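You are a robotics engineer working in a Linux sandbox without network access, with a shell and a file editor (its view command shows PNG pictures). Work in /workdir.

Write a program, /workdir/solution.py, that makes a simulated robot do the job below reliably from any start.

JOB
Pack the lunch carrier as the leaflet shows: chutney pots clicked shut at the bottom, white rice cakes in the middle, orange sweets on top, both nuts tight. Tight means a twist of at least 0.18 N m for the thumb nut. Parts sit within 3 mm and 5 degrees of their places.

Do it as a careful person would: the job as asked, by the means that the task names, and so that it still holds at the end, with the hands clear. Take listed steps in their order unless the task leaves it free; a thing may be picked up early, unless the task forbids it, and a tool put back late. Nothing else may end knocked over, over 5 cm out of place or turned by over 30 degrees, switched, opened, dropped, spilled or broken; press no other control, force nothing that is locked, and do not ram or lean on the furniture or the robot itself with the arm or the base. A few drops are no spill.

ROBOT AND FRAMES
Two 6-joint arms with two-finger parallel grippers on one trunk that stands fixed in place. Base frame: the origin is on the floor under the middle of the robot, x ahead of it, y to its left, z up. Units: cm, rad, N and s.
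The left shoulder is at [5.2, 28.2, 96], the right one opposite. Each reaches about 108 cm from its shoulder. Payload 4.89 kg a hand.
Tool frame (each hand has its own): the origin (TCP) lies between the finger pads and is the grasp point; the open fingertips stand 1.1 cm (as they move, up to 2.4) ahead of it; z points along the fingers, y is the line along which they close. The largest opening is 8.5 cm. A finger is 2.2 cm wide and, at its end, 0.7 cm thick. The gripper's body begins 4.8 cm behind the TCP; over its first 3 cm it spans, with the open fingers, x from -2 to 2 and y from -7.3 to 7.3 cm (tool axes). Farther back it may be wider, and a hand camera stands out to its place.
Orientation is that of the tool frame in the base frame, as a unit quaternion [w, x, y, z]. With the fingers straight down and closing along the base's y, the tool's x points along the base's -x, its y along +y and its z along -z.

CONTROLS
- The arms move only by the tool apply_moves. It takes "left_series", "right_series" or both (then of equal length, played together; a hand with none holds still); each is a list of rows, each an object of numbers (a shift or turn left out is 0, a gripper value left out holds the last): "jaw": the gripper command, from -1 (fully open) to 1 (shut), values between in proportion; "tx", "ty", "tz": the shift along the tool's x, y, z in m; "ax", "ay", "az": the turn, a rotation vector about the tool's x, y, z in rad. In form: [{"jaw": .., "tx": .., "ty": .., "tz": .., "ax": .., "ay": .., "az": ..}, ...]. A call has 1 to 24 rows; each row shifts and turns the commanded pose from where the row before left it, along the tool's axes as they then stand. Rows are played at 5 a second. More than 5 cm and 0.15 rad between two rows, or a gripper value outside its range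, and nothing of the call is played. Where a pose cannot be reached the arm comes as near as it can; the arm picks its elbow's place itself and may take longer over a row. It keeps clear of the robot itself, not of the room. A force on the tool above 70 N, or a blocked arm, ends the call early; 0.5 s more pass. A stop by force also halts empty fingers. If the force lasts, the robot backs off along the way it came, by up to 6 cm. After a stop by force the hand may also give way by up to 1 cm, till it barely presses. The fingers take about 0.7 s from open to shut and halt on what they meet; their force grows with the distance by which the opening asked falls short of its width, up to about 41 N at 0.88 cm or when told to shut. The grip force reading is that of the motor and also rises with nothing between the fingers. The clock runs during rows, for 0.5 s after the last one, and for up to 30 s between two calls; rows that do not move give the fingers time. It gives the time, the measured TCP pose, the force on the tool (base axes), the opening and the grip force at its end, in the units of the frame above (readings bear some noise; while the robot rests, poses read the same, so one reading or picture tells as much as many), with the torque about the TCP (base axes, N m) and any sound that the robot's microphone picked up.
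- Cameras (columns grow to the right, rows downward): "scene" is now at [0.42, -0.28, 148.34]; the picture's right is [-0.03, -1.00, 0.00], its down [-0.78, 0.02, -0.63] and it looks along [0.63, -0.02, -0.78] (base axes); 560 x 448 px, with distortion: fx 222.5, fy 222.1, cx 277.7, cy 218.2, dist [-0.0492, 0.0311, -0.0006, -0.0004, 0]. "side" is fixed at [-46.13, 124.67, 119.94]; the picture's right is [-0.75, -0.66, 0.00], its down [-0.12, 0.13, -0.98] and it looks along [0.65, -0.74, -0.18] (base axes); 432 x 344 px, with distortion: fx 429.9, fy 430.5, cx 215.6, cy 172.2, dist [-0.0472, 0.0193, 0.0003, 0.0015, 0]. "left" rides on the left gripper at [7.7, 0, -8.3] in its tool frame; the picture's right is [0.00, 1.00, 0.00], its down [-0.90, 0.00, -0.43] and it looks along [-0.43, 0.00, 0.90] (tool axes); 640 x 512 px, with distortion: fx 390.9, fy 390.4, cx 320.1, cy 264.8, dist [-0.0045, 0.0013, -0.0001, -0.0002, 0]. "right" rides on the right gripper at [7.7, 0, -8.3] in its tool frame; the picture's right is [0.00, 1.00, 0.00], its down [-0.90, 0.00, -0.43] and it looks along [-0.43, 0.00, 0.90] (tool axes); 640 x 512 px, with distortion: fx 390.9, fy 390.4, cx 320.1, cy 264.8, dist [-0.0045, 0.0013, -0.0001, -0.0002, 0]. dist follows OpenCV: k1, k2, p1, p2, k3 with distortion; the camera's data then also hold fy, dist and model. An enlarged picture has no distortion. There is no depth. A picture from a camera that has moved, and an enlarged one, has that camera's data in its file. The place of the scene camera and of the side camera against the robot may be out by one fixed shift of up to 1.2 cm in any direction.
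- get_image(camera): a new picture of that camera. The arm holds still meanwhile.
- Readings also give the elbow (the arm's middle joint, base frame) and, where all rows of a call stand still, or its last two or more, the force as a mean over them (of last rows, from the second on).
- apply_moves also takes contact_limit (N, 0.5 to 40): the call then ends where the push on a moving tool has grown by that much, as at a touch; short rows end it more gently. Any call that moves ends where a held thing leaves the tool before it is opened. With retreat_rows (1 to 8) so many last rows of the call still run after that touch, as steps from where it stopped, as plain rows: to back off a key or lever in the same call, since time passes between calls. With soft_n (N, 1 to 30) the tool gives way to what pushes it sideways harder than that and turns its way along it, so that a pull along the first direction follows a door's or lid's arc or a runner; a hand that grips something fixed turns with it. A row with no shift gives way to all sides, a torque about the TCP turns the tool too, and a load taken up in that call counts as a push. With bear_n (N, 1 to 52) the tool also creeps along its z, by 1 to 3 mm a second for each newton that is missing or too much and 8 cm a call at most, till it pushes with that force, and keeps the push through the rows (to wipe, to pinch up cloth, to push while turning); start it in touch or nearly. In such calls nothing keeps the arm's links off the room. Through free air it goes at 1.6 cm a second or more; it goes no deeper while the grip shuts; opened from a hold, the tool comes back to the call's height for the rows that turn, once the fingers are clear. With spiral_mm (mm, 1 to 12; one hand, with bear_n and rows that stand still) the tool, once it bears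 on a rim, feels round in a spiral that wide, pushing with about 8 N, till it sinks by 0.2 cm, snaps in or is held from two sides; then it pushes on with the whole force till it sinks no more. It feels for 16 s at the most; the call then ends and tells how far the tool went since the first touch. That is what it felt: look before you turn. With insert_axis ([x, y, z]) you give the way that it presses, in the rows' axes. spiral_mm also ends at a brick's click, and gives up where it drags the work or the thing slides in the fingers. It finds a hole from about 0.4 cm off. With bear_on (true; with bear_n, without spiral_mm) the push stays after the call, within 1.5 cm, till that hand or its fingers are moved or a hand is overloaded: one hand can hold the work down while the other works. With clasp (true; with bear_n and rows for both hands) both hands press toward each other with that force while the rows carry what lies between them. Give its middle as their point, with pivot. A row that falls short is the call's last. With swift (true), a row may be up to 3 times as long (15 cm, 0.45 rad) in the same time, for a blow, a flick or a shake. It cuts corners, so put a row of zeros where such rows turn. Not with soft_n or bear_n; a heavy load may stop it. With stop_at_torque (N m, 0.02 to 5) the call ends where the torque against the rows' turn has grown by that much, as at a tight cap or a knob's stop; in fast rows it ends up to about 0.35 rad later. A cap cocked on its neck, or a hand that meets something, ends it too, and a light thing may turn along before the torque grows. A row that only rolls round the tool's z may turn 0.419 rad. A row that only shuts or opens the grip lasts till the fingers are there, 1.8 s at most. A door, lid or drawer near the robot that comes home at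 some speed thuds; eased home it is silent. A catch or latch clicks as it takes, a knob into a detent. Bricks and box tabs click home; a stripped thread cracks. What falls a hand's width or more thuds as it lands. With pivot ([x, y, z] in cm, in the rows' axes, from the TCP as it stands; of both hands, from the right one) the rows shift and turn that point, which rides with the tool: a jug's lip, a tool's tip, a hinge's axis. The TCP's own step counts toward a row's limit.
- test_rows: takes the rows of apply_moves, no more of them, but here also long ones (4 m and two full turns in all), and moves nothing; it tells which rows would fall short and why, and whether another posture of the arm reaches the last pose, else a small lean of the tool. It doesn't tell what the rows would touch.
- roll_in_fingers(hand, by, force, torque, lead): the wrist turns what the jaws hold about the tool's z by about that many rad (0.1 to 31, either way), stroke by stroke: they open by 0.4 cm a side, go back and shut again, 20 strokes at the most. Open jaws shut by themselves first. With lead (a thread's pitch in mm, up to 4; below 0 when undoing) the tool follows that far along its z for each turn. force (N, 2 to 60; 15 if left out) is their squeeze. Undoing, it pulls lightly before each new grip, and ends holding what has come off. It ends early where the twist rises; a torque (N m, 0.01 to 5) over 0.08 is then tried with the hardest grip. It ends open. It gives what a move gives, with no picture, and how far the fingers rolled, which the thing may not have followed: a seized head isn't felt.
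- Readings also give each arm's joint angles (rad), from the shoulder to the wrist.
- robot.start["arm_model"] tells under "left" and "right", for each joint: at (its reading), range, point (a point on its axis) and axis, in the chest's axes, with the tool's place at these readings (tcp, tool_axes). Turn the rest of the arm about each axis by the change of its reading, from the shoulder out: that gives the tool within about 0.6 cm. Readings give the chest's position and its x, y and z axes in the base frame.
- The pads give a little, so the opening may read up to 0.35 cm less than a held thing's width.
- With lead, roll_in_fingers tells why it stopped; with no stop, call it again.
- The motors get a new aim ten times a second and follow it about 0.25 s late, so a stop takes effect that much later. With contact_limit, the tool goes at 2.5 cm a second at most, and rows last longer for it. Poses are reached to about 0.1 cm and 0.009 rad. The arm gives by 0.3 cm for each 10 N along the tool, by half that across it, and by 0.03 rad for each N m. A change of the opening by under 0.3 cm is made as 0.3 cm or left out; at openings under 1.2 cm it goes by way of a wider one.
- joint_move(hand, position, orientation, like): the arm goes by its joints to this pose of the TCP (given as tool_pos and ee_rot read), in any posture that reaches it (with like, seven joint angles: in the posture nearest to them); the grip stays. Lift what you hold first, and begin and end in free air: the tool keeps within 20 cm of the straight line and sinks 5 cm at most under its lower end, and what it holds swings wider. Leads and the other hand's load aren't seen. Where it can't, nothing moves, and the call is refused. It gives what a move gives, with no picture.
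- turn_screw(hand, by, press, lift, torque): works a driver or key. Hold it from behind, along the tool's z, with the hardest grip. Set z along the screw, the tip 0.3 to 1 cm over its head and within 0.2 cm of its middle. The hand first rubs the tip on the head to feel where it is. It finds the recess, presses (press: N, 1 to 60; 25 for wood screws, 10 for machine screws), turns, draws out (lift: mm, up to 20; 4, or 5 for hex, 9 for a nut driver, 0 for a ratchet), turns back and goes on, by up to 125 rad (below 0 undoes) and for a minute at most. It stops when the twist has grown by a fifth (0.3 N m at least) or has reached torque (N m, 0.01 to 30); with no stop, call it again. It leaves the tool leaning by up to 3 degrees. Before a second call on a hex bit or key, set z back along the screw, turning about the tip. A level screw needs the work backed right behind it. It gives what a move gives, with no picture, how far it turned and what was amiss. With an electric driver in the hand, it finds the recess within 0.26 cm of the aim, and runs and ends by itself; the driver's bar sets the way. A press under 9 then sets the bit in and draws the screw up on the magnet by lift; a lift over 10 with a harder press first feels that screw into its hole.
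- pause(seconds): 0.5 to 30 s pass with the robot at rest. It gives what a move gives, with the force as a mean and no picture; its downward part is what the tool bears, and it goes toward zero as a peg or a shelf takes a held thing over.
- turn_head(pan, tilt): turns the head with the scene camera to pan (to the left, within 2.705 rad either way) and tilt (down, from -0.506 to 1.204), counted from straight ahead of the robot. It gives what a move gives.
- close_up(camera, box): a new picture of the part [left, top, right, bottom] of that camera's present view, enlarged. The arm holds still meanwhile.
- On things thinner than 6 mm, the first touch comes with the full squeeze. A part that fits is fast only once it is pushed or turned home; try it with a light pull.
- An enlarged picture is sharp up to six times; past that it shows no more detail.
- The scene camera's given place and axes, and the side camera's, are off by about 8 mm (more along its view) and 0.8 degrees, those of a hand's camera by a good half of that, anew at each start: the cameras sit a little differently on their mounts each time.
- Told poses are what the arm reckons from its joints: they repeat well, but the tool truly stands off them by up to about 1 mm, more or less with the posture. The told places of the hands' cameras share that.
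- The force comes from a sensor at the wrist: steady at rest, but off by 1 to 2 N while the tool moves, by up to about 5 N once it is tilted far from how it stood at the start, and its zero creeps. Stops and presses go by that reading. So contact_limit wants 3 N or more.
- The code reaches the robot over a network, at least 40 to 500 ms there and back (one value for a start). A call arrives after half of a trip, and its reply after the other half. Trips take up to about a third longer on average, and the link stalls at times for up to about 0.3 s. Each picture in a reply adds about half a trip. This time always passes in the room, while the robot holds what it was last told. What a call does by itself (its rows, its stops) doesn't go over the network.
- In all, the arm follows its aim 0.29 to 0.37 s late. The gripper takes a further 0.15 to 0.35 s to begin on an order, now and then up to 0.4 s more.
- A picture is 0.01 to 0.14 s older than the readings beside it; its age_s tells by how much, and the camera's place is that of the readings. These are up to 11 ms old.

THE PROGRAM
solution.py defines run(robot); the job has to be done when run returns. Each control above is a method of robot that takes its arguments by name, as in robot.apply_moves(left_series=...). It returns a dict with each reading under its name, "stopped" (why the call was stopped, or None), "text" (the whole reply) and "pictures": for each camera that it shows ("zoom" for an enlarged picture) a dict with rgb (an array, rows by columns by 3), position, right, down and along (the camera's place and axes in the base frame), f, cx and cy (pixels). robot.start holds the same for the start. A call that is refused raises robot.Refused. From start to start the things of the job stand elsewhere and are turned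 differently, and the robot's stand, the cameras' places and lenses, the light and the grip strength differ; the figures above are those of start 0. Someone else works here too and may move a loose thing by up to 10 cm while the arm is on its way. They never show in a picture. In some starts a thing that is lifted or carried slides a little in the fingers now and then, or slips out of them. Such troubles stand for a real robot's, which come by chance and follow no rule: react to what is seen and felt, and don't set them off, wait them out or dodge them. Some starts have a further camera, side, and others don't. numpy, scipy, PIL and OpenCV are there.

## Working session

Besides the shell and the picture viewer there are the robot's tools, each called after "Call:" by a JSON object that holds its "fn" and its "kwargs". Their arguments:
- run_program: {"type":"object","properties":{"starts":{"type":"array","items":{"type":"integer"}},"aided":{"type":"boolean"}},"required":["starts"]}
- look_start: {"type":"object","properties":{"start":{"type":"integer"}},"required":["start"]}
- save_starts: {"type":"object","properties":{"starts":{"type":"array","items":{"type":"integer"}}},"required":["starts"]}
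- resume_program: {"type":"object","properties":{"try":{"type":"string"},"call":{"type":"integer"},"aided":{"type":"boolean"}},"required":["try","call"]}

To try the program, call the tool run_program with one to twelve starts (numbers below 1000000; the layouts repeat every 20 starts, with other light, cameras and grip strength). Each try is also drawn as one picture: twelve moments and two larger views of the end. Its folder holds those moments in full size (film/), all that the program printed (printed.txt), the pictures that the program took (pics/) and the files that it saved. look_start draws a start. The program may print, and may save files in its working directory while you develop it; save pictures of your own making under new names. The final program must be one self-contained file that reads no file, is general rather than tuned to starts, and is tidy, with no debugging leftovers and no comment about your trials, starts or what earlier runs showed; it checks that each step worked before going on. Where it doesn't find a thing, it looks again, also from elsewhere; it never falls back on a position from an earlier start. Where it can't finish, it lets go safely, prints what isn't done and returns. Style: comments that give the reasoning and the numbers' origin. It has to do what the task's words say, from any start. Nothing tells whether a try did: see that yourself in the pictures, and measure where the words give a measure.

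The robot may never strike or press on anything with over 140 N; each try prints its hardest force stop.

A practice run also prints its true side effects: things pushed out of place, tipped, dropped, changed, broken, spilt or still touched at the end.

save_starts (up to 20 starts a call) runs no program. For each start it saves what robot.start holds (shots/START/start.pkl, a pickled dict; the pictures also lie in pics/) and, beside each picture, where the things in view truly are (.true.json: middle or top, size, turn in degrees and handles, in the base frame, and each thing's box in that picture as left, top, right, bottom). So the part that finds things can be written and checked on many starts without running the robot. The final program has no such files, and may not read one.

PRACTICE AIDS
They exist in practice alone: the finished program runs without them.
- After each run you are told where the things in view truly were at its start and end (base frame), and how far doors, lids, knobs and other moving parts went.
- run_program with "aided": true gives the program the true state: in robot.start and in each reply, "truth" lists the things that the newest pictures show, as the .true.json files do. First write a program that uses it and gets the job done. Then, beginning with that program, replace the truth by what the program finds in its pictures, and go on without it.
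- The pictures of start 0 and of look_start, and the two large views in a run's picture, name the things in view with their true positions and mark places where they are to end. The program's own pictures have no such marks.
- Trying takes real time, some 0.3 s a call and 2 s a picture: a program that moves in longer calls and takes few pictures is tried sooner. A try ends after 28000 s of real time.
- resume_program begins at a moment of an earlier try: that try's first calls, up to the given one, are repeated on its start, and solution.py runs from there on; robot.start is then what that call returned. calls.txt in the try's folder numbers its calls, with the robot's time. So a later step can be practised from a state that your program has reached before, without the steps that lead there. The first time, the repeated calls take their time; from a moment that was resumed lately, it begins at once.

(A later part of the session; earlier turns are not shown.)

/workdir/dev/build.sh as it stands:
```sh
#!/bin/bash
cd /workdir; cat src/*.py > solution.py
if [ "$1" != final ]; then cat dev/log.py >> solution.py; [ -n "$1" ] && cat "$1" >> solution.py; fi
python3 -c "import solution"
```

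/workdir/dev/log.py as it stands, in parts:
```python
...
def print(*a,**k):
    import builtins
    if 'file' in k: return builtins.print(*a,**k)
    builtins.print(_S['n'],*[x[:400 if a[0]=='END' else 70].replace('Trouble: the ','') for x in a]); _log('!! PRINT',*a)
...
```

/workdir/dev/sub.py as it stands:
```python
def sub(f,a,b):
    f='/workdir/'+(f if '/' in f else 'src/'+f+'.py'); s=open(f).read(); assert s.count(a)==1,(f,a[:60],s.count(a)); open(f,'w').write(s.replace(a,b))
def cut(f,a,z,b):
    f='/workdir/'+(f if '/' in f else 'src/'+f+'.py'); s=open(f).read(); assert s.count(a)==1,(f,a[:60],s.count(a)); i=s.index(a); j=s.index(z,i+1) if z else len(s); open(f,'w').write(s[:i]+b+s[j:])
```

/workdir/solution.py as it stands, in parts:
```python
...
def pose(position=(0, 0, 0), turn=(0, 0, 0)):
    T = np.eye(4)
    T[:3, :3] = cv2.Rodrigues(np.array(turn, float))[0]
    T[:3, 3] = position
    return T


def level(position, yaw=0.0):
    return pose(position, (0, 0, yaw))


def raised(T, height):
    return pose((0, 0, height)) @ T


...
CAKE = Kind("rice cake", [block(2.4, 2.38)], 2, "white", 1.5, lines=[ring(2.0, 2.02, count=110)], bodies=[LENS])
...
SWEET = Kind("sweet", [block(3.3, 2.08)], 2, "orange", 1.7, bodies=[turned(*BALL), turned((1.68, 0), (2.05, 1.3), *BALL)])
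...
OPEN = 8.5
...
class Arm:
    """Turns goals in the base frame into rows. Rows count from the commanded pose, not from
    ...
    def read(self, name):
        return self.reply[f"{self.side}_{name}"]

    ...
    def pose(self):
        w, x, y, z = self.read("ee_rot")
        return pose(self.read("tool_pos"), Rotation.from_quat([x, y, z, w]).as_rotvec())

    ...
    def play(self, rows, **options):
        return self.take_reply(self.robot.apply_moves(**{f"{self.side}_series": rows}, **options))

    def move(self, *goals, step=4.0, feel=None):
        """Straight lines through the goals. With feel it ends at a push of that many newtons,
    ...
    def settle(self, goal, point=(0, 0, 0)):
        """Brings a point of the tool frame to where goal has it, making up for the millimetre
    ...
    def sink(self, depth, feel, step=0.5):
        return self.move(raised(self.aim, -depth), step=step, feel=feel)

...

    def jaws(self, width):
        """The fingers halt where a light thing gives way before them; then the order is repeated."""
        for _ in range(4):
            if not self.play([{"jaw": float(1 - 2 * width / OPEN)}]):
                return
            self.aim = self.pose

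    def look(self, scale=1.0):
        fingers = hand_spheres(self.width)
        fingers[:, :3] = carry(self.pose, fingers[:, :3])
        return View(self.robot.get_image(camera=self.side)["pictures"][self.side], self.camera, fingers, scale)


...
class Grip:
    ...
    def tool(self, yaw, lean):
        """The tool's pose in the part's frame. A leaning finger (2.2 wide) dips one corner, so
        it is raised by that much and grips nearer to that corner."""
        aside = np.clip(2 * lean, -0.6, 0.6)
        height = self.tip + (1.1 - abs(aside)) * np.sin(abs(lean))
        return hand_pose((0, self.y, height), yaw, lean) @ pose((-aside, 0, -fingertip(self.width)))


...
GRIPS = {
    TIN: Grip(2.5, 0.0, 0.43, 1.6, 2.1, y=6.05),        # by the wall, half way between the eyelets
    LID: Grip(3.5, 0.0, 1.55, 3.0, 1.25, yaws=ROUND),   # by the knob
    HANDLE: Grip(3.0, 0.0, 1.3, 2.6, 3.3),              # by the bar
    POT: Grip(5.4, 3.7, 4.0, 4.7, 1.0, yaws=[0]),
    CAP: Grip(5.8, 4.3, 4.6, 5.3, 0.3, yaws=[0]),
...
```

```bash
cd /workdir && cat src/g_pack.py
```

```text
# ---------------------------------------------------------------- handling things

LEANS = np.radians((0, 10, -10, 20, -20, 30, -30, 40, -40, 50, -50))
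# How far a part may slide and turn in the fingers, along and about its own axes.
IN_HAND = {TIN: (0.2, 0.1, 0.3, 0.02, 0.04, 0.02), LID: (0.2, 0.2, 0.3, 0.03, 0.03, 0.03),
           HANDLE: (0.25, 0.08, 0.3, 0.02, 0.04, 0.01)}


class Hands(Bench):

    def reach(self, arm, part, grip, grasp):
        """Brings the open fingers round the part, after a last look from just above it."""
        above = 5.0 if isinstance(grip, Pinch) else max(part.kind.height + 2, 5.5) - grip.tip
        freedom = (0.1, 0.1, 0.1, 0, 0, 0) if isinstance(grip, Pinch) else flat(part.kind)
        arm.jaws(grip.wide)
        self.go(arm, withdrawn(part.T @ grasp, above))
        supposed = part.T
        if not self.see(part, arm.look(0.5), freedom) and not isinstance(grip, Pinch) or apart(part.T, supposed) > 0.6:
            raise Trouble(f"the {part.kind.name} is not where it was")
        arm.settle(withdrawn(part.T @ grasp, above))
        way = (part.T @ grasp - withdrawn(part.T @ grasp, above))[:3, 3]
        goal = pose(way) @ arm.aim
        if arm.move(goal, step=0.5, feel=5) and np.linalg.norm((arm.aim - goal)[:3, 3]) > 0.4:
            raise Trouble(f"the fingers met something on the way to the {part.kind.name}")

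    def pick(self, arm, part, grip, grasp):
        self.reach(arm, part, grip, grasp)
        for asked in grip.asked - 0.05 * np.arange(5):
            # Food is gripped no harder than needed. The jaws make no small steps, so they start afresh.
            arm.jaws(max(asked, 0))
            if arm.read("gripper_force") > 1.0:
                break
            arm.jaws(grip.loose)
        arm.grip = grip
        if not arm.holding:
            raise Trouble(f"the fingers missed the {part.kind.name}")
        arm.held, arm.held_at, arm.taken_from = part, inv(arm.pose) @ part.T, part.T
        self.check_hold(arm, play=0.5)      # the closing fingers push the part to their middle
        arm.move(raised(arm.aim, 2), step=0.7)

    def check_hold(self, arm, play=0.15):
        """Measures how the part sits in the fingers now. So close up, half the pixels are plenty,
        and faint edges in the hand's shadow stand out better. One picture tells little about
        depth, so a slide is believed only where it fits clearly better than a firm hold."""
        part = arm.held
        if not arm.holding:
            raise Trouble(f"the {part.kind.name} has slipped out")
        if isinstance(arm.grip, Pinch):
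            return
        views, others = [arm.look(0.5)], [other for other in self.parts if other is not part]
        firm, slid = (Part(part.kind, part.T, part.kind.held) for _ in range(2))
        slide = IN_HAND.get(part.kind, (0.06, 0.04, 0.3, 0, 0, 0))
        agreed, fit = max((locate(firm, views, play * flat(part.kind), others), firm),
                          (locate(slid, views, slide, others) - 0.07, slid), key=first)
        if agreed > SEEN:
            part.T, arm.held_at = fit.T, inv(arm.pose) @ fit.T

    def lower(self, arm, goal, height):
        """Sets the held part down by feel. The arm stops late, so the last stretch is slow. An early
        touch within 0.9 cm may come from a slide in the fingers; the next look decides."""
        part = arm.held
        arm.settle(raised(goal @ inv(arm.held_at), height), arm.held_at[:3, 3])
        if not arm.sink(height - 0.4, feel=4):
            arm.sink(0.55, feel=3, step=0.08)
        if part.T[2, 3] - goal[2, 3] > 0.9:
            raise Trouble(f"the {part.kind.name} does not go down")

    def let_go(self, arm, rise):
        self.parts.remove(arm.held)
        self.last_seen, arm.held = arm.held.middle, None
        arm.jaws(arm.grip.loose)
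        arm.move(withdrawn(arm.aim, rise), step=1.5)

    def set_down(self, arm, goal):
        part = arm.held
        self.go(arm, raised(goal @ inv(arm.held_at), 5.5))
        self.check_hold(arm)
        self.lower(arm, goal, 5.5)
        self.let_go(arm, 6)
        self.parts.append(Part(part.kind, goal))

    def free_spots(self, part):
        """Poses on the near side of the table with the most room all round."""
        grid = plan_grid(self.table.T[:2, 3], self.table.kind.radius, self.table.T[2, 3], 3.0).reshape(-1, 3)
        grid = grid[(grid[:, 0] < self.table.T[0, 3] - 5) & (self.table.distance(grid) < 0.01)]
        spots = np.array([level(p, yaw) for p in grid for yaw in np.arange(0, part.kind.period + 0.01, np.pi / 8)])
        points = part.kind.bulk[::3] @ spots[:, :3, :3].transpose(0, 2, 1) + spots[:, None, :3, 3]
        room = [-2 * self.table.beside(points)]
        room += [other.beside(points) - 5 * (other.kind in (FRAME, LEAFLET)) for other in self.parts if other is not part]
        room = np.min(room, axis=(0, 2))
        return [spots[k] for k in np.argsort(-room)[:4] if room[k] > 2]

    def set_aside(self, part, limit):
        """Takes a part to a free spot, if that is less awkward than limit; tells whether it did."""
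        goals = [T for spot in self.free_spots(part) for T in alike(part.kind, spot)]
        cost, arm, start, grasp, goal = plan_transfer(self.arms, part, goals, self.obstacles, LEANS)
        if cost < limit:
            part.T = start
            self.pick(arm, part, GRIPS[part.kind], grasp)
            self.set_down(arm, goal)
        return cost < limit

    def rescue(self, part):
        cost, arm, grip, grasp, goal = plan_rescue(self.arms, part, self.free_spots(part), self.obstacles)
        if np.isinf(cost):
            raise Trouble(f"no way to take hold of the {part.kind.name}")
        self.pick(arm, part, grip, grasp)
        self.set_down(arm, goal)

    def clear_ground(self):
        """Moves what the growing carrier would fence in, such as the handle that lies between it
        and the leaflet. Spots are scarce until the first tin is on, so what can wait for that does."""
        full = Part(Kind("carrier", [block(ROD_TOP - 1 if self.tier else TIN.height + 0.6, 6.2)]), self.placed[0].T)
        for part in self.loose:
            if apart(part.T, full.T) < 18:
                goals = alike(part.kind, raised(full.T, ROD_TOP + 3))
                later = plan_transfer(self.arms, part, goals, self.obstacles + [full], LEANS)[0]
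                if later > 1.5:
                    self.set_aside(part, later - 1)

    def empty_hand(self, arm):
        """Puts back what the hand holds, or else sets it down on what is under it, and backs off."""
        if arm.held and arm.holding:
            try:
                return self.set_down(arm, arm.taken_from)
            except Trouble:
                if arm.held and arm.holding:
                    arm.sink(arm.held.middle[2] - self.table.T[2, 3], feel=4, step=0.3)
        rise = 5 if arm.posture(raised(arm.aim, 5)[None], np.zeros((0, 4)))[0] > 1 else 0
        if arm.held:
            self.let_go(arm, rise)
        else:
            arm.jaws(min(arm.width + 0.6, OPEN))
            arm.move(withdrawn(arm.aim, rise), step=1.5)


# ---------------------------------------------------------------- the job

FEELING_ROUND = [pose(), *all_round(0, y=0.15)[::6], pose()]
# A nut takes just under six turns down to the handle. The nuts lie outside the tins' rim, so one alone would
# tip the lid, and the other would shake the food in grinding it flat: both are first run just short of home.
STROKES, STROKE = 18, 2.07
# N m. The first must be reached and is over the 0.18 asked for by twice the reading's noise; the second
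# is the aim, as far as the fingers do not slip.
SNUG, FIRM = 0.23, 0.32
HOLD_DOWN = 25      # N, some three times the carrier's weight


class Packer(Hands):

    def __init__(self, robot):
        super().__init__(robot)
        self.attempts = dict.fromkeys(STEPS, 0)
        self.fastened = set()   # steps whose pot lid has clicked or whose nut is run down
        self.to_tighten = [15, 14]

    def seat(self, step):
        """Where the part of this step is to go. What it sits on may itself be a millimetre out; making up
        for half of that leaves it near its place on both counts. A shut lid takes its pot along."""
        kind, base, offset = STEPS[step]
        under = self.placed[base].T
        share = 1 if kind is CAP and step in self.fastened else 0.5
        return (pose(share * (self.seat(base) - under)[:3, 3]) @ under if base else under) @ level(offset)

    def accept(self, step, part):
        """Counts the part as placed if it sits well within the 3 mm allowed: half of that at first, a little
        more with each new attempt. The rods see to it for what is threaded on them. A fastened part sits
        lower than it was set down."""
        kind, base, _ = STEPS[step]
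        off = inv(self.seat(step)) @ part.T
        allowed = np.clip(0.11 + 0.04 * self.attempts[step], 0.15, 0.25) if base else 0.7
        if (part.kind is kind and np.hypot(*off[:2, 3]) < allowed and -0.9 < off[2, 3] < 0.25
                and not (kind.period and abs(wrap(heading(off), kind.period)) > 0.08)):
            self.placed[step] = part
        return step in self.placed

    def confirm(self, step, view):
        """Looks for the part of this step at its place, unless all of its kind are known to be elsewhere."""
        kind = STEPS[step][0]
        part = self.placed.pop(step, Part(kind, self.seat(step)))
        self.parts = [other for other in self.parts if other.kind is not kind or np.linalg.norm(other.middle - part.middle) > 0.7]
        if kind in self.missing and self.see(part, view, flat(kind)):
            self.parts.append(part)
            self.accept(step, part)
        return step in self.placed

    def inspect(self):
        """Looks down on the carrier, and notes which parts of the open tier are in their places;
        tells whether the carrier is there."""
        frame, view = self.placed[0], None
        for arm in sorted(self.arms, key=lambda arm: arm.parked):
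            yaw = heading(arm.aim @ FINGERS_DOWN)
            yaw += wrap(heading(frame.T) + np.pi / 2 - yaw, np.pi)      # a rod on either side of the fingers
            view = view or self.view(arm, carry(frame.T, (0, 0, ROD_TOP)), 21, yaw, -0.44)
        if not view:
            raise Trouble("no hand gets over the carrier")
        contents = list(itertools.takewhile(lambda step: not STEPS[step][0].period, range(self.tier + 1, len(STEPS) + 1)))
        # The lid has much the outline of the open tin: what tells is that it hides the contents.
        covered = self.next_step and self.next_step not in contents and not any(
            self.see(self.placed[step], view, flat(STEPS[step][0]) / 6) for step in contents[-2:])
        seen = covered and self.confirm(self.next_step, view)
        if not seen and (seen := self.follow_carrier(view, FLAT / 2)):
            for step in reversed(contents):
                hidden = step in self.placed and STEPS[step][0] is POT and any(
                    apart(cap.T, self.placed[step].T) < 2 for cap in self.all(CAP))
                if STEPS[step][1] in self.placed and not hidden:
                    self.confirm(step, view)
        # The eyelets have a millimetre of play on the rods, so these are measured by themselves.
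        return self.see(frame, view, FLAT / 3) or seen

    def survey(self, yaw):
        """Looks at everything afresh, and closely at what has come to lie somewhere new."""
        before = self.loose
        views = [view for arm in self.arms for view in self.overview(arm, yaw)]
        self.take_stock(views)
        for part in self.loose:
            if not any(old.kind is part.kind and apart(old.T, part.T) < 0.5 for old in before):
                self.examine(part)
        seen = self.inspect()
        for kind in self.missing:
            if kind in GRIPS:
                self.parts.append(Search(kind, views, self.parts, self.table).find(self.last_seen, 10)[1])
                self.examine(self.parts[-1])
        if not seen and not any(apart(part.T, self.placed[0].T) < ROD_X for part in self.loose):
            raise Trouble("the carrier is not in sight")

    def fetch(self, kind, seat):
        """Picks up a loose part of this kind in a grasp that suits the seat: one that lies in or on
        something if there is one, else the handiest. Where that is hard, the part is set down on
        a free spot first, and taken anew."""
        for last_chance in (False, True):
            parts = [part for part in self.loose if part.kind is kind]
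            if not parts:
                raise Trouble(f"no {kind.name} in sight")
            parts = [part for part in parts if part.T[2, 3] > self.stand(kind, part.T)[2, 3] + 0.25] or parts
            plans = [(*plan_transfer(self.arms, part, alike(kind, seat), self.obstacles, LEANS[:5]), part) for part in parts]
            cost, arm, start, grasp, goal, part = min(plans, key=first)
            if cost < 4 or last_chance or apart(part.T, seat) < 1 or not self.set_aside(part, cost - 1):
                break
        if np.isinf(cost):
            self.rescue(part)
            raise Trouble(f"the {kind.name} had to be freed first")
        part.T = start
        self.pick(arm, part, GRIPS[kind], grasp)
        return arm, goal

    def put(self, step):
        """Takes the part over its place, aims by a picture that shows both, and sets it down."""
        kind, base, _ = STEPS[step]
        if kind is NUT:
            self.fastened.discard(step)
        arm, goal = self.fetch(kind, self.seat(step))
        turn = inv(self.seat(step)) @ goal
        if base == 0:   # high enough to show the rods' tips, then just over them
            rods = self.placed[0].T[2, 3] + ROD_TOP - goal[2, 3]
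            high, low = rods + (3.5 if kind is NUT else 2.5), rods + 0.7 - (3.4 if kind is TIN else 0)
        else:
            high, low = self.placed[self.tier].T[2, 3] + TIN.height + 2 - goal[2, 3], (1.6 if kind is CAP else 1.0)
        aside = pose((-3 if kind is LID else 0, 0, 0))      # right over the carrier, the lid would hide it
        self.go(arm, raised(goal @ inv(arm.held_at), high) @ aside)
        self.check_hold(arm)
        view = arm.look()
        if not self.follow_carrier(view, (0.12, 0.12, 0, 0, 0, 0.003)):
            raise Trouble("the carrier is not where it was")
        if base != self.tier:
            self.see(self.placed[base], view, (0.05, 0.05, 0, 0, 0, 0))
        arm.settle(raised(self.seat(step) @ turn @ inv(arm.held_at), high), arm.held_at[:3, 3])
        if arm.sink(high - low, feel=4):
            raise Trouble(f"the {kind.name} met something over its place")
        self.check_hold(arm)
        for shift in FEELING_ROUND if kind is NUT else FEELING_ROUND[:1]:
            self.lower(arm, self.seat(step) @ turn @ shift, low)
            if arm.held.T[2, 3] - goal[2, 3] < 0.22:    # a nut that stands on the rod's tip is 0.4 too high
                break
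        self.let_go(arm, 7)
        self.attempts[step] += 1
        self.inspect()
        if step not in self.placed and not any(apart(part.T, goal) < 1 for part in self.loose):
            raise Trouble(f"the {kind.name} is not in its place")

    def press_shut(self, cap):
        """Presses on the middle of the lid with the shut fingers, no harder than it takes."""
        arm = self.busy
        arm.jaws(0)
        on_top = hand_pose(carry(cap.T, (0, 0, CAP.height + fingertip(0))), heading(arm.aim @ FINGERS_DOWN))
        self.go(arm, raised(on_top, 3))
        arm.settle(raised(on_top, 0.5))
        for force in (25, 40):
            arm.sink(2.7, feel=force, step=0.12)
            arm.move(raised(on_top, 0.5), step=0.5)
            if "snap" in arm.heard:
                return
        raise Trouble("the pot lid did not click")

    def hold_down(self, arm, tool):
        """Presses the carrier onto the table. Left alone it rocks at each new grip on a nut, which makes
        the food creep out of its places, and it turns along with a nut that comes tight."""
        arm.jaws(0)
        self.go(arm, raised(tool, 3))
        arm.settle(raised(tool, 0.5))
        wanted, along = arm.force + (0, 0, HOLD_DOWN), tool[:3, 2]
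        if not arm.sink(1.1, feel=3, step=0.08):
            raise Trouble("the handle is not where it was")
        for _ in range(3):      # the arm gives by 0.015 cm per N across the tool, and by twice that along it
            missing = wanted - arm.force
            arm.move(pose(-0.015 * (missing + along * (along @ missing))) @ arm.aim, step=0.2)
        if wanted[2] - arm.force[2] > HOLD_DOWN / 2:
            raise Trouble("the fingers have slid off the handle")
        arm.pressing = True

    def grip_nut(self, arm, width):
        arm.jaws(width)
        if not arm.holding:
            raise Trouble("the fingers missed the thumb nut")

    def run_down(self, arm, step):
        """Screws the nut down with a light grip. After each stroke the hand follows it down, and gives
        way to the rod's sideways push, which brings it onto the rod's axis."""
        nut, descent = self.placed[step], PITCH * STROKE / (2 * np.pi)
        for _ in range(round((self.seat(step) - nut.T)[2, 3] / descent), STROKES):
            push = -arm.force
            self.grip_nut(arm, arm.grip.width - 0.2)
            push += arm.force
            home = arm.twist(STROKE, 0.3, stop_at_torque=SNUG / 2)
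            push += arm.force
            arm.jaws(arm.grip.loose)
            if home:
                return
            shift = pose((*0.006 * (push - arm.force)[:2], -descent))
            arm.twist(-STROKE)
            arm.move(shift @ arm.aim)
            nut.T = shift @ nut.T

    def tighten(self, arm):
        """Turns the nut on in small steps and reads the twist at rest, since it peaks in motion. Weak
        fingers slip from rib to rib of the knurl (eight steps), so they give up one rib after it is snug."""
        twists = []
        for _ in range(4):
            free = arm.read("moment")[2]
            self.grip_nut(arm, 0)
            for _ in range(20):
                arm.twist(STROKE / 20, 0.04)
                twists.append(arm.read("moment")[2] - free)
                if twists[-1] > FIRM or max(twists[:-9], default=0) > SNUG:
                    return arm.jaws(arm.grip.loose)
            arm.jaws(arm.grip.loose)
            arm.twist(-STROKE)
        raise Trouble("the thumb nut does not come tight")

    @contextlib.contextmanager
    def both_hands(self, nut, point):
        """Gives an arm whose open fingers stand round the nut, while the other presses down on point."""
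        plans = []
        for arm in self.arms:
            cost, _, start, grasp, _ = plan_transfer([arm], nut, alike(NUT, nut.T), self.obstacles, [0])
            if np.isfinite(cost):
                extra, hold = plan_hold(self.other(arm), point, arm, start @ grasp, self.obstacles)
                plans.append((cost + extra, arm, start, grasp, hold))
        if np.isinf(min(map(first, plans), default=np.inf)):
            raise Trouble("the hands do not both get at the carrier")
        _, arm, nut.T, grasp, hold = min(plans, key=first)
        helper, arm.grip = self.other(arm), GRIPS[NUT]
        self.hold_down(helper, hold)
        try:
            self.reach(arm, nut, arm.grip, grasp)
            arm.jaws(arm.grip.loose)
            arm.twist(-STROKE / 2)
            yield arm
            arm.move(raised(arm.aim, 5), step=1.5)
            self.park(arm)
        finally:
            helper.pressing = False
            helper.move(raised(hold, 0.5), step=0.2)

    def advance(self):
        """Does the next thing that the job needs."""
        fallen = [part for part in self.loose if tilt(part.T) > 0.02]
        unfastened = [step for step, part in self.placed.items() if part.kind in (CAP, NUT) and step not in self.fastened]
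        if fallen:
            self.rescue(max(fallen, key=lambda part: part.middle[2]))
            if not self.examine(self.parts[-1]):
                raise Trouble("what was set down has rolled away")
        elif unfastened:
            part = self.placed[unfastened[0]]
            if part.kind is CAP:
                self.press_shut(part)
            else:
                bar = carry(self.placed[self.tier].T, (0, 0, 5.1))
                with self.both_hands(part, bar + (bar - part.middle) * (0.2, 0.2, 0)) as arm:
                    self.run_down(arm, unfastened[0])
            self.fastened.add(unfastened[0])
            if not self.inspect():
                raise Trouble("the carrier is not where it was")
        elif self.next_step:
            if any(self.accept(self.next_step, part) for part in self.loose):   # it has fallen into place
                return
            for arm in self.arms:
                arm.heard = ""
            if STEPS[self.next_step][0] is TIN:
                self.clear_ground()
            self.put(self.next_step)
        else:
            # A finger on the handle falsifies the feel of a nut that bears on it, so it goes on the other nut.
            nut = self.placed[self.to_tighten[0]]
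            other = max(self.all(NUT), key=lambda part: apart(part.T, nut.T))
            with self.both_hands(nut, carry(other.T, (0, 0, NUT.height))) as arm:
                self.tighten(arm)
            del self.to_tighten[0]

    def undone(self):
        return ([f"placing a {kind.name} (step {step})" for step, (kind, _, _) in STEPS.items() if step not in self.placed]
                + [f"fastening a {kind.name} (step {step})" for step, (kind, _, _) in STEPS.items()
                   if kind in (CAP, NUT) and step not in self.fastened]
                + [f"tightening a thumb nut (step {step})" for step in self.to_tighten])

    def pack(self):
        """After any trouble the hand is emptied and the table looked over, each time from other sides."""
        disturbed, fewest, tries = False, len(self.undone()), 0
        while self.undone() and tries < 10:
            try:
                if disturbed and self.busy:
                    self.empty_hand(self.busy)
                if disturbed or not self.placed:
                    (self.survey if self.placed else self.prepare)(0.8 * wrap(tries, 3))
                disturbed = False
                self.advance()
            except (Trouble, self.robot.Refused) as trouble:
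                print(f"Trouble: {trouble}.")
                disturbed = True
            left = len(self.undone())
            fewest, tries = min(fewest, left), 0 if left < fewest else tries + 1

    def stand_back(self):
        for arm in (self.busy, self.other(self.busy)) if self.busy else ():
            try:
                if arm.held:
                    self.empty_hand(arm)
                self.park(arm)
            except (Trouble, self.robot.Refused) as trouble:
                print(f"The {arm.side} hand could not be drawn back: {trouble}.")


def run(robot):
    packer = Packer(robot)
    packer.pack()
    packer.stand_back()
    print(f"Not done: {', '.join(packer.undone())}." if packer.undone() else "The carrier is packed.")
```

```bash
cd /workdir && grep -n "Grip\b\|Grip(\|Pinch" -A3 src/e_plan.py | head -90; cat dev/x_cake.py
```

```text
5:class Grip:
6-    """Openings of the jaws: wide on the way down, asked to hold, the part's width (give or take spread),
7-    and loose to let go inside the carrier. tip is the fingertips' height above the part's underside."""
8-
--
21:class Pinch(Grip):
22-    """A grip for a fallen part: across the y of any of the places, which are poses in the
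23-    part's frame, with the hand coming from any side."""
24-
--
45:    TIN: Grip(2.5, 0.0, 0.43, 1.6, 2.1, y=6.05),        # by the wall, half way between the eyelets
46:    LID: Grip(3.5, 0.0, 1.55, 3.0, 1.25, yaws=ROUND),   # by the knob
47:    HANDLE: Grip(3.0, 0.0, 1.3, 2.6, 3.3),              # by the bar
48:    POT: Grip(5.4, 3.7, 4.0, 4.7, 1.0, yaws=[0]),
49:    CAP: Grip(5.8, 4.3, 4.6, 5.3, 0.3, yaws=[0]),
50:    NUT: Grip(4.0, 2.0, 2.6, 3.4, 0.9, yaws=[0]),
51-    # Food dents from 7 N on: these openings press it with about 2 N.
52:    CAKE: Grip(6.0, 4.3, 4.35, 5.4, 0.55, yaws=[0]),
53:    SWEET: Grip(5.2, 4.03, 4.15, 4.8, 0.7, yaws=[0]),
54-}
55-PINCHES = {
56:    TIN: [Pinch(2.2, 0.0, 0.43, [T @ turn for T in all_round(2.7, y=6.05) for turn in either_way((0, 0, 0))]),
57:          Pinch(3.4, 0.0, 2.0, either_way(*[(x, 0, 3.6) for x in RODS]))],                  # by an eyelet
58:    LID: [Pinch(3.0, 0.0, 1.55, all_round(1.7, 2.0)), Pinch(3.4, 0.0, 2.0, either_way(*[(x, 0, 0.6) for x in RODS]))],
59-    # End to end, the fingers stop at 7.4 on the handle's posts, or at 8.2 on the ends of its bar.
60:    HANDLE: [Pinch(OPEN, 0.0, 7.8, either_way(*[(0, y, 3.0) for y in (-0.4, 0, 0.4)], yaw=np.pi / 2), spread=0.6),
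61:             Pinch(2.6, 0.0, 1.3, [pose((0, 0, 4.45), (roll, 0, 0)) for roll in ROUND])],
62:    POT: [Pinch(4.8, 3.7, 4.0, all_round(0.9, 1.8))],
63:    CAP: [Pinch(5.4, 4.3, 4.6, all_round(0.45, 0.75))],
64-    # A nut that has rolled against something is taken end to end, off its axis.
65:    NUT: [Pinch(3.6, 2.0, 2.6, all_round(1.0, 1.4)),
66:          Pinch(2.7, 1.3, 1.9, [T @ pose(turn=(roll, 0, 0)) for T in all_round(0.95, y=0.6)[::6] for roll in ROUND[9::18]])],
67:    CAKE: [Pinch(5.5, 4.3, 4.35, all_round(1.0, 1.4))],
68:    SWEET: [Pinch(5.0, 4.03, 4.15, all_round(1.2))],
69-}
70-
71-

def run(robot):
    arm=Arm(robot,'right'); J=lambda w:{'jaw':float(1-2*w/OPEN)}; f=open('log.txt','w')
    fx=[t for t in robot.start['truth'] if t['name']=='carrier frame'][0]['centre'][0]
    def to(name,kind,yaw):
        T=robot.start['truth']; arm.jaws(6); arm.move(raised(arm.aim,max(0,95-arm.aim[2,3]))); c=None
        for h in (18,6,5):
            c=min((t['centre'] for t in T if t['name']==name),key=lambda p:p[0] if c is None else np.linalg.norm(np.subtract(p,c)))
            G=level((c[0],c[1],74.4 if c[2]-kind.height/2>74.2 else 74),0)@GRIPS[kind].tool(np.radians(yaw),0)
            arm.move(raised(G,h)); T=robot.get_image(camera='right')['truth']
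        arm.settle(raised(G,2)); arm.sink(2,feel=5); return G
    st=lambda:'%.2f/%.1f'%(arm.width,arm.read('gripper_force'))
    def do(rows):
        t=arm.reply['time']; s=arm.play(rows)
        if s: arm.aim=arm.pose
        return st()+'%s(%.1f)'%('!' if s else '',arm.reply['time']-t)
    G=to('rice cake',CAKE,0)
    for ws in ([4.3],[4.15],[5.2,4.9,4.6,4.3],[5.2,4.85,4.5,4.15]):
        print(ws,file=f)
        for k in range(10):
            a=do([J(w) for w in ws]); b=do([{'tz':-.005}]*2+[{}]); print(a,b,end=' | ',file=f,flush=True); do([{'tz':float(arm.pose[2,3]-G[2,3])/200}]*2+[{}])
            arm.jaws(6); arm.aim=arm.pose; arm.move(G)
        print(file=f)
    if abs(fx-71.9)<.05:
        for w in (4.6,4.3,4.0,3.7,3.4,3.0,0):
            print(w,do([J(w)]),do([{}]),do([{}]),do([{}]),file=f,flush=True)
        robot.get_image(camera='right'); arm.jaws(6); robot.get_image(camera='right')
    arm.move(raised(arm.aim,15))
```

```bash
cd /workdir && cat > tmp/e.py <<'EOF'
import sys; sys.path.insert(0,'dev')
from sub import *
cut('d_arm','    def jaws(self, width):','    def look(self','''    def jaws(self, width, gently=False):
        """The fingers halt where a light thing gives way before them; then the order is repeated.
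        At full speed they overshoot into what is soft, so gently they end on their smallest steps."""
        for _ in range(4):
            steps = [width + more for more in (0.9, 0.6, 0.3) if gently and width + more < self.width - 0.3]
            if not self.play([{"jaw": float(1 - 2 * opening / OPEN)} for opening in (*steps, width)]):
                return
            self.aim = self.pose

''')
sub('g_pack','arm.jaws(max(asked, 0))','arm.jaws(max(asked, 0), gently=part.kind in (CAKE, SWEET))')
EOF
python3 tmp/e.py
grep -o '"name": "[^"]*"' start0/pics/*.true.json shots/0/pics/*.true.json 2>/dev/null | cut -d: -f3 | sort | uniq -c
cat > dev/x_food.py <<'EOF'

def run(robot):
    f=open('log.txt','w'); arms={s:Arm(robot,s) for s in ('left','right')}
    for name,kind in (('sweet',SWEET),('rice cake',CAKE)):
        T=robot.start['truth']; c=min((t['centre'] for t in T if name in t['name']),key=lambda p:p[0])
        arm=arms['right']; g=GRIPS[kind]
        arm.jaws(g.wide); arm.move(raised(arm.aim,max(0,95-arm.aim[2,3])))
        for h in (18,6,5):
            c=min((t['centre'] for t in T if name in t['name']),key=lambda p:np.linalg.norm(np.subtract(p,c)))
            G=level((c[0],c[1],74.4 if c[2]-kind.height/2>74.2 else 74),0)@g.tool(0,0)
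            arm.move(raised(G,h)); T=robot.get_image(camera='right')['truth']
        arm.settle(raised(G,2)); arm.sink(2,feel=5)
        st=lambda:'%.2f/%.1f'%(arm.width,arm.read('gripper_force'))
        stops=[]; play=Arm.play
        def p(rows,**o):
            s=play(arm,rows,**o)
            if s: stops.append(st()); arm.aim=arm.pose
            return s
        arm.play=p
        print(name,file=f)
        for k in range(14):
            del stops[:]; arm.jaws(g.asked,gently=True); a=st(); p([{'tz':-.005}]*2+[{}]); print(a,st(),stops or '',end='| ',file=f,flush=True)
            p([{'tz':float(arm.pose[2,3]-G[2,3])/200}]*2+[{}])
            arm.jaws(g.wide if k%3 else g.loose); arm.aim=arm.pose; arm.move(G@pose((0,[0,.08,-.08][k%3],0)))
        print(file=f)
        arm.jaws(g.wide); arm.move(raised(arm.aim,15))
EOF
cat src/*.py dev/x_food.py > solution.py; python3 -c "import solution"; ls runs | tail -12
```

```text
      4  "carrier frame"
      4  "carrier handle"
      4  "carrier lid"
      8  "chutney pot"
     12  "lunch tin"
      8  "pot lid"
      8  "rice cake"
      8  "sweet ball"
      8  "thumb nut"
051_start69
052_start68
053_start0
053_start1
053_start2
053_start3
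053_start4
053_start5
054_start1
054_start2
054_start40
054_start68
```

Call:
{"fn": "run_program", "kwargs": {"starts": [0,1,2,3,68], "aided": true}}

```text
start 0: the program ran to its end; ended at 228 s after 166 calls; force stops 0; side effects: none; picture: runs/055_start0/film.png
truly, at the start (base frame, cm): carrier frame middle [72.5, -3.2, 81.5], turned -44.0 degrees; lunch tin middle [58.4, -14.7, 76.2], turned 44.0 degrees; lunch tin middle [45.0, -0.1, 76.2], turned -42.0 degrees; lunch tin middle [58.4, 11.1, 76.2], turned -41.0 degrees; carrier lid middle [96.8, -18.9, 75.2], turned -46.0 degrees; carrier handle middle [78.7, 4.2, 76.6], turned -43.0 degrees; chutney pot middle [75.0, -27.2, 75.7], turned -43.0 degrees; rice cake middle [77.8, -32.8, 75.6], turned 138.0 degrees; sweet ball middle [79.2, -43.6, 75.6], turned 32.0 degrees; chutney pot middle [77.4, -21.5, 75.7], turned 138.0 degrees; rice cake middle [83.2, -26.8, 75.6], turned 138.0 degrees; sweet ball middle [90.2, -32.8, 76.0], turned -122.0 degrees; pot lid middle [83.3, -13.0, 74.6], turned 128.0 degrees; thumb nut middle [66.0, 26.7, 74.9], turned -93.0 degrees; pot lid middle [88.9, -7.6, 74.6], turned 161.0 degrees; thumb nut middle [65.8, 18.8, 74.9], turned 71.0 degrees
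truly, at the end (base frame, cm): carrier frame middle [72.5, -3.2, 81.5], turned -44.0 degrees; lunch tin middle [58.4, -14.7, 76.2], turned 44.0 degrees; lunch tin middle [45.0, -0.1, 76.2], turned -42.0 degrees; lunch tin middle [58.4, 11.1, 76.2], turned -41.0 degrees; carrier lid middle [96.8, -18.9, 75.2], turned -46.0 degrees; carrier handle middle [78.7, 4.2, 76.6], turned -43.0 degrees; chutney pot middle [75.1, -29.6, 75.7], turned -44.0 degrees; rice cake middle [77.7, -35.2, 75.6], turned 129.0 degrees; sweet ball middle [77.0, -43.8, 75.6], turned 66.0 degrees; chutney pot middle [77.4, -23.9, 75.7], turned 138.0 degrees; rice cake middle [83.3, -29.3, 75.6], turned 138.0 degrees; sweet ball middle [90.3, -35.3, 76.0], turned -121.0 degrees; pot lid middle [83.3, -13.0, 74.6], turned 128.0 degrees; thumb nut middle [66.0, 26.7, 74.9], turned -93.0 degrees; pot lid middle [88.9, -7.6, 74.6], turned 161.0 degrees; thumb nut middle [65.8, 18.8, 74.9], turned 71.0 degrees

start 1: the program ran to its end; ended at 287 s after 166 calls; force stops 0; side effects: none; picture: runs/055_start1/film.png
truly, at the start (base frame, cm): carrier frame middle [71.9, -3.5, 81.5], turned -41.0 degrees; lunch tin middle [60.6, -15.0, 76.2], turned -41.0 degrees; lunch tin middle [44.8, 0.5, 76.2], turned -52.0 degrees; lunch tin middle [58.7, 11.0, 76.2], turned -52.0 degrees; carrier lid middle [95.3, -20.3, 75.2], turned -39.0 degrees; carrier handle middle [79.2, 3.6, 76.6], turned -52.0 degrees; chutney pot middle [71.4, -25.2, 75.7], turned 106.0 degrees; rice cake middle [75.9, -33.6, 75.6], turned 130.0 degrees; sweet ball middle [84.0, -37.0, 76.0], turned -160.0 degrees; chutney pot middle [79.0, -21.3, 75.7], turned -166.0 degrees; rice cake middle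 [82.0, -28.5, 75.6], turned 130.0 degrees; sweet ball middle [93.6, -37.7, 75.6], turned 79.0 degrees; pot lid middle [82.1, -13.1, 74.6], turned 151.0 degrees; thumb nut middle [67.7, 20.3, 74.9], turned -21.0 degrees; pot lid middle [89.3, -7.4, 74.6], turned 137.0 degrees; thumb nut middle [70.3, 14.1, 74.9], turned 79.0 degrees
truly, at the end (base frame, cm): carrier frame middle [71.9, -3.5, 81.5], turned -41.0 degrees; lunch tin middle [60.6, -15.0, 76.2], turned -41.0 degrees; lunch tin middle [44.8, 0.5, 76.2], turned -52.0 degrees; lunch tin middle [58.7, 11.0, 76.2], turned -52.0 degrees; carrier lid middle [95.3, -20.3, 75.2], turned -39.0 degrees; carrier handle middle [79.2, 3.6, 76.6], turned -52.0 degrees; chutney pot middle [71.4, -25.2, 75.7], turned 106.0 degrees; rice cake middle [75.8, -33.6, 75.6], turned 129.0 degrees; sweet ball middle [84.0, -37.0, 76.0], turned -154.0 degrees; chutney pot middle [79.0, -21.3, 75.7], turned -166.0 degrees; rice cake middle [82.0, -28.5, 75.6], turned 130.0 degrees; sweet ball middle [93.6, -37.7, 75.6], turned 79.0 degrees; pot lid middle [82.1, -13.1, 74.6], turned 151.0 degrees; thumb nut middle [67.7, 20.3, 74.9], turned -21.0 degrees; pot lid middle [89.3, -7.4, 74.6], turned 137.0 degrees; thumb nut middle [70.3, 14.1, 74.9], turned 79.0 degrees

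start 2: the program ran to its end; ended at 242 s after 171 calls; force stops 0; side effects: tf sweet1 on the floor; picture: runs/055_start2/film.png
truly, at the start (base frame, cm): carrier frame middle [69.1, 6.7, 81.5], turned -43.0 degrees; lunch tin middle [55.4, -3.5, 76.2], turned 46.0 degrees; lunch tin middle [40.2, 9.8, 76.2], turned -14.0 degrees; lunch tin middle [57.5, 22.5, 76.2], turned -49.0 degrees; carrier lid middle [92.4, -8.2, 75.2], turned -47.0 degrees; carrier handle middle [76.4, 14.1, 76.6], turned -44.0 degrees; chutney pot middle [66.5, -17.6, 75.7], turned 21.0 degrees; rice cake middle [73.9, -22.8, 75.6], turned -38.0 degrees; sweet ball middle [82.9, -24.8, 76.0], turned -148.0 degrees; chutney pot middle [73.3, -12.9, 75.7], turned 140.0 degrees; rice cake middle [79.4, -18.0, 75.6], turned 140.0 degrees; sweet ball middle [62.5, -23.5, 75.6], turned -16.0 degrees; pot lid middle [79.4, -2.5, 74.6], turned 136.0 degrees; thumb nut middle [73.7, 40.3, 74.9], turned 163.0 degrees; pot lid middle [84.1, 3.4, 74.6], turned 137.0 degrees; thumb nut middle [72.3, 31.3, 74.9], turned 163.0 degrees
truly, at the end (base frame, cm): carrier frame middle [69.1, 6.7, 81.5], turned -43.0 degrees; lunch tin middle [55.4, -3.5, 76.2], turned 46.0 degrees; lunch tin middle [40.2, 9.8, 76.2], turned -14.0 degrees; lunch tin middle [57.5, 22.5, 76.2], turned -49.0 degrees; carrier lid middle [92.4, -8.2, 75.2], turned -47.0 degrees; carrier handle middle [76.4, 14.1, 76.6], turned -44.0 degrees; chutney pot middle [66.4, -21.2, 75.7], turned 29.0 degrees; rice cake middle [74.3, -25.3, 75.6], turned -25.0 degrees; sweet ball middle [83.6, -26.1, 76.0], turned -141.0 degrees; chutney pot middle [72.6, -15.6, 75.7], turned 147.0 degrees; rice cake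 middle [79.2, -19.9, 75.6], turned 147.0 degrees; sweet ball middle [74.9, -17.8, 1.6], turned -53.0 degrees; pot lid middle [79.4, -2.5, 74.6], turned 136.0 degrees; thumb nut middle [73.7, 40.3, 74.9], turned 163.0 degrees; pot lid middle [84.1, 3.4, 74.6], turned 137.0 degrees; thumb nut middle [72.3, 31.3, 74.9], turned 163.0 degrees

start 3: the program ran to its end; ended at 254 s after 166 calls; force stops 0; side effects: none; picture: runs/055_start3/film.png
truly, at the start (base frame, cm): carrier frame middle [66.8, -4.6, 81.5], turned -46.0 degrees; lunch tin middle [53.9, -14.4, 76.2], turned -56.0 degrees; lunch tin middle [38.8, -0.3, 76.2], turned -49.0 degrees; lunch tin middle [49.4, 10.9, 76.2], turned -47.0 degrees; carrier lid middle [90.4, -20.1, 75.2], turned -53.0 degrees; carrier handle middle [71.6, 7.0, 76.6], turned -46.0 degrees; chutney pot middle [64.3, -29.0, 75.7], turned 138.0 degrees; rice cake middle [70.2, -34.3, 75.6], turned 138.0 degrees; sweet ball middle [75.2, -38.6, 76.0], turned -55.0 degrees; chutney pot middle [68.8, -21.2, 75.7], turned 89.0 degrees; rice cake middle [75.5, -28.4, 75.6], turned 138.0 degrees; sweet ball middle [83.8, -33.0, 76.0], turned 82.0 degrees; pot lid middle [77.6, -13.3, 74.6], turned 129.0 degrees; thumb nut middle [65.9, 25.3, 74.9], turned 146.0 degrees; pot lid middle [83.4, -6.6, 74.6], turned 138.0 degrees; thumb nut middle [54.8, 21.7, 74.9], turned 12.0 degrees
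truly, at the end (base frame, cm): carrier frame middle [66.8, -4.6, 81.5], turned -46.0 degrees; lunch tin middle [53.9, -14.4, 76.2], turned -56.0 degrees; lunch tin middle [38.8, -0.3, 76.2], turned -49.0 degrees; lunch tin middle [49.4, 10.9, 76.2], turned -47.0 degrees; carrier lid middle [90.4, -20.1, 75.2], turned -53.0 degrees; carrier handle middle [71.6, 7.0, 76.6], turned -46.0 degrees; chutney pot middle [64.3, -29.0, 75.7], turned 138.0 degrees; rice cake middle [70.2, -34.3, 75.6], turned 131.0 degrees; sweet ball middle [75.0, -38.6, 76.0], turned -52.0 degrees; chutney pot middle [68.8, -21.2, 75.7], turned 89.0 degrees; rice cake middle [75.5, -28.4, 75.6], turned 138.0 degrees; sweet ball middle [83.8, -33.0, 76.0], turned 82.0 degrees; pot lid middle [77.6, -13.3, 74.6], turned 129.0 degrees; thumb nut middle [65.9, 25.3, 74.9], turned 146.0 degrees; pot lid middle [83.4, -6.6, 74.6], turned 138.0 degrees; thumb nut middle [54.8, 21.7, 74.9], turned 12.0 degrees

start 68: the program ran to its end; ended at 236 s after 168 calls; force stops 0; side effects: none; picture: runs/055_start68/film.png
truly, at the start (base frame, cm): carrier frame middle [72.4, -3.0, 81.5], turned -43.0 degrees; lunch tin middle [62.2, -15.9, 76.2], turned -49.0 degrees; lunch tin middle [48.3, -2.0, 76.2], turned -49.0 degrees; lunch tin middle [57.5, 10.7, 76.2], turned -43.0 degrees; carrier lid middle [96.3, -22.4, 75.2], turned -40.0 degrees; carrier handle middle [79.8, 3.4, 76.6], turned -45.0 degrees; chutney pot middle [68.7, -28.6, 75.7], turned 82.0 degrees; rice cake middle [76.7, -34.9, 75.6], turned 133.0 degrees; sweet ball middle [82.1, -40.7, 76.0], turned 133.0 degrees; chutney pot middle [77.2, -23.6, 75.7], turned 133.0 degrees; rice cake middle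 [82.6, -29.4, 75.6], turned 133.0 degrees; sweet ball middle [87.9, -35.2, 76.0], turned 133.0 degrees; pot lid middle [82.9, -11.6, 74.6], turned 149.0 degrees; thumb nut middle [66.9, 21.8, 74.9], turned -125.0 degrees; pot lid middle [88.6, -7.6, 74.6], turned 131.0 degrees; thumb nut middle [69.1, 13.7, 74.9], turned 107.0 degrees
truly, at the end (base frame, cm): carrier frame middle [72.4, -3.0, 81.5], turned -43.0 degrees; lunch tin middle [62.2, -15.9, 76.2], turned -49.0 degrees; lunch tin middle [48.3, -2.0, 76.2], turned -49.0 degrees; lunch tin middle [57.5, 10.7, 76.2], turned -43.0 degrees; carrier lid middle [96.3, -22.4, 75.2], turned -40.0 degrees; carrier handle middle [79.8, 3.4, 76.6], turned -45.0 degrees; chutney pot middle [68.7, -28.6, 75.7], turned 82.0 degrees; rice cake middle [76.8, -34.9, 75.6], turned 129.0 degrees; sweet ball middle [82.3, -40.6, 76.0], turned 129.0 degrees; chutney pot middle [77.2, -23.6, 75.7], turned 133.0 degrees; rice cake middle [82.6, -29.4, 75.6], turned 133.0 degrees; sweet ball middle [87.9, -35.2, 76.0], turned 133.0 degrees; pot lid middle [82.9, -11.6, 74.6], turned 149.0 degrees; thumb nut middle [66.9, 21.8, 74.9], turned -125.0 degrees; pot lid middle [88.6, -7.6, 74.6], turned 131.0 degrees; thumb nut middle [69.1, 13.7, 74.9], turned 107.0 degrees
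```

```bash
cd /workdir && for d in runs/055_*; do echo == $d; cat $d/log.txt; done; dev/build.sh final
```

```text
== runs/055_start0
sweet
4.19/3.3 4.19/2.8 | 4.16/4.4 4.19/3.3 | 4.16/5.1 4.19/4.1 | 4.12/3.8 4.09/1.2 | 4.12/3.1 3.99/0.0 | 4.03/0.4 4.03/0.0 | 3.99/0.4 3.99/0.0 | 3.99/0.1 3.99/0.2 | 3.99/0.0 3.99/0.0 | 3.99/0.3 3.99/0.1 | 3.99/0.0 3.99/0.0 | 3.99/0.1 3.99/0.0 | 3.99/0.1 3.99/0.0 | 4.09/0.0 4.09/0.0 | 
rice cake
4.39/2.5 4.39/2.3 | 4.39/3.0 4.36/2.2 | 4.36/3.5 4.36/2.8 | 4.39/2.1 4.39/1.8 | 4.39/2.2 4.39/2.3 | 4.39/2.5 4.39/2.1 | 4.36/2.2 4.36/2.4 | 4.39/2.0 4.39/1.9 | 4.36/2.2 4.36/2.7 | 4.36/2.2 4.36/2.1 | 4.36/2.4 4.36/2.0 | 4.36/3.1 4.36/2.3 | 4.32/2.2 4.36/2.5 | 4.32/2.7 4.32/1.9 | 
== runs/055_start1
sweet
4.17/2.1 4.17/2.1 | 4.17/2.1 4.17/2.5 | 4.17/1.9 4.17/1.4 | 4.13/2.3 4.13/2.0 | 4.13/1.1 4.13/1.1 | 4.13/1.8 4.13/2.1 | 4.13/1.1 4.13/0.8 | 4.09/0.5 4.09/0.3 | 4.09/0.3 4.09/0.3 | 4.09/0.2 4.09/0.2 | 4.09/0.0 4.09/0.1 | 4.09/0.0 4.09/0.4 | 4.09/0.3 4.09/0.1 | 4.09/0.0 4.09/0.3 | 
rice cake
4.38/1.9 4.38/2.0 | 4.38/2.3 4.38/2.2 | 4.38/2.4 4.38/2.5 | 4.38/2.8 4.38/2.8 | 4.38/2.2 4.38/2.5 | 4.38/2.7 4.38/2.1 | 4.38/2.7 4.38/2.5 | 4.38/2.3 4.38/1.9 | 4.38/2.0 4.38/2.4 | 4.38/2.3 4.38/2.0 | 4.38/2.5 4.38/1.9 | 4.38/2.9 4.38/2.1 | 4.38/2.4 4.38/2.1 | 4.38/2.5 4.38/2.3 | 
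== runs/055_start2
sweet
4.19/4.2 4.19/4.2 ['4.19/4.1', '4.19/4.2']| 4.29/8.1 4.19/2.6 | 4.32/10.1 4.19/2.9 | 4.32/7.8 4.19/32.1 | 4.13/2.7 4.03/0.1 | 4.13/3.7 4.03/0.1 | 4.16/4.5 4.03/0.0 | 4.16/4.1 4.00/0.1 | 4.03/0.9 4.00/0.1 | 4.16/2.0 4.13/1.3 | 4.06/3.3 4.06/2.0 | 4.06/2.9 4.00/0.1 | 4.16/6.1 4.00/0.1 | 4.16/4.5 4.03/0.0 | 
rice cake
4.42/2.2 4.42/2.1 | 4.35/1.6 4.35/1.5 | 4.42/1.7 4.42/2.0 | 4.35/2.7 4.35/1.9 | 4.35/1.8 4.35/1.4 | 4.35/2.5 4.35/1.4 | 4.32/2.4 4.32/1.3 | 4.32/1.9 4.32/1.8 | 4.32/1.3 4.32/1.8 | 4.32/1.8 4.32/1.8 | 4.32/1.5 4.32/1.3 | 4.32/2.1 4.32/2.0 | 4.32/2.6 4.32/1.8 | 4.42/1.3 4.42/0.6 ['4.42/0.6']| 
== runs/055_start3
sweet
4.12/2.3 4.12/2.0 | 4.12/1.1 4.12/1.6 | 4.12/0.8 4.12/0.0 | 4.12/2.3 4.12/1.9 | 4.09/0.6 4.09/0.6 | 4.09/0.8 4.09/0.6 | 4.09/1.0 4.09/0.8 | 4.09/0.4 4.09/0.5 | 4.09/0.2 4.09/0.3 | 4.09/0.7 4.09/0.5 | 4.09/1.8 4.09/2.2 | 4.09/1.4 4.09/1.5 | 4.09/0.4 4.09/0.9 | 4.09/0.1 4.09/0.2 | 
rice cake
4.37/2.0 4.37/2.2 | 4.37/2.8 4.31/2.3 | 4.37/2.9 4.37/1.7 | 4.37/2.4 4.31/2.0 | 4.31/2.8 4.31/2.0 | 4.31/2.5 4.31/2.5 | 4.31/2.6 4.31/2.8 | 4.31/3.2 4.31/3.0 | 4.31/3.0 4.31/2.6 | 4.31/2.7 4.31/1.9 | 4.31/3.1 4.31/2.6 | 4.31/2.8 4.31/2.7 | 4.28/2.5 4.28/2.7 | 4.37/2.5 4.37/2.2 | 
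== runs/055_start68
sweet
4.11/1.5 4.11/1.9 | 4.11/1.2 4.11/1.5 | 4.11/2.4 4.11/2.2 | 4.11/1.2 4.11/1.6 | 4.08/0.3 4.08/0.9 | 4.08/0.1 4.08/0.6 | 4.08/0.0 4.08/0.5 | 4.08/0.9 4.08/1.1 | 4.08/1.1 4.08/1.1 | 4.08/0.4 4.08/0.6 | 4.08/0.5 4.08/0.0 | 4.08/0.1 4.08/0.5 | 4.08/0.6 4.08/0.3 | 4.08/0.8 4.08/0.4 | 
rice cake
4.39/2.9 4.37/2.7 | 4.32/2.7 4.32/2.4 | 4.37/2.2 4.37/1.9 | 4.39/2.6 4.37/2.0 | 4.37/2.0 4.37/1.9 | 4.37/2.5 4.37/2.3 | 4.32/2.0 4.32/2.0 | 4.37/2.4 4.37/1.7 | 4.37/2.5 4.32/2.1 | 4.37/2.4 4.32/2.6 | 4.32/2.2 4.32/2.5 | 4.37/2.9 4.32/1.8 | 4.32/2.6 4.32/2.1 | 4.32/1.9 4.32/2.2 | 
```

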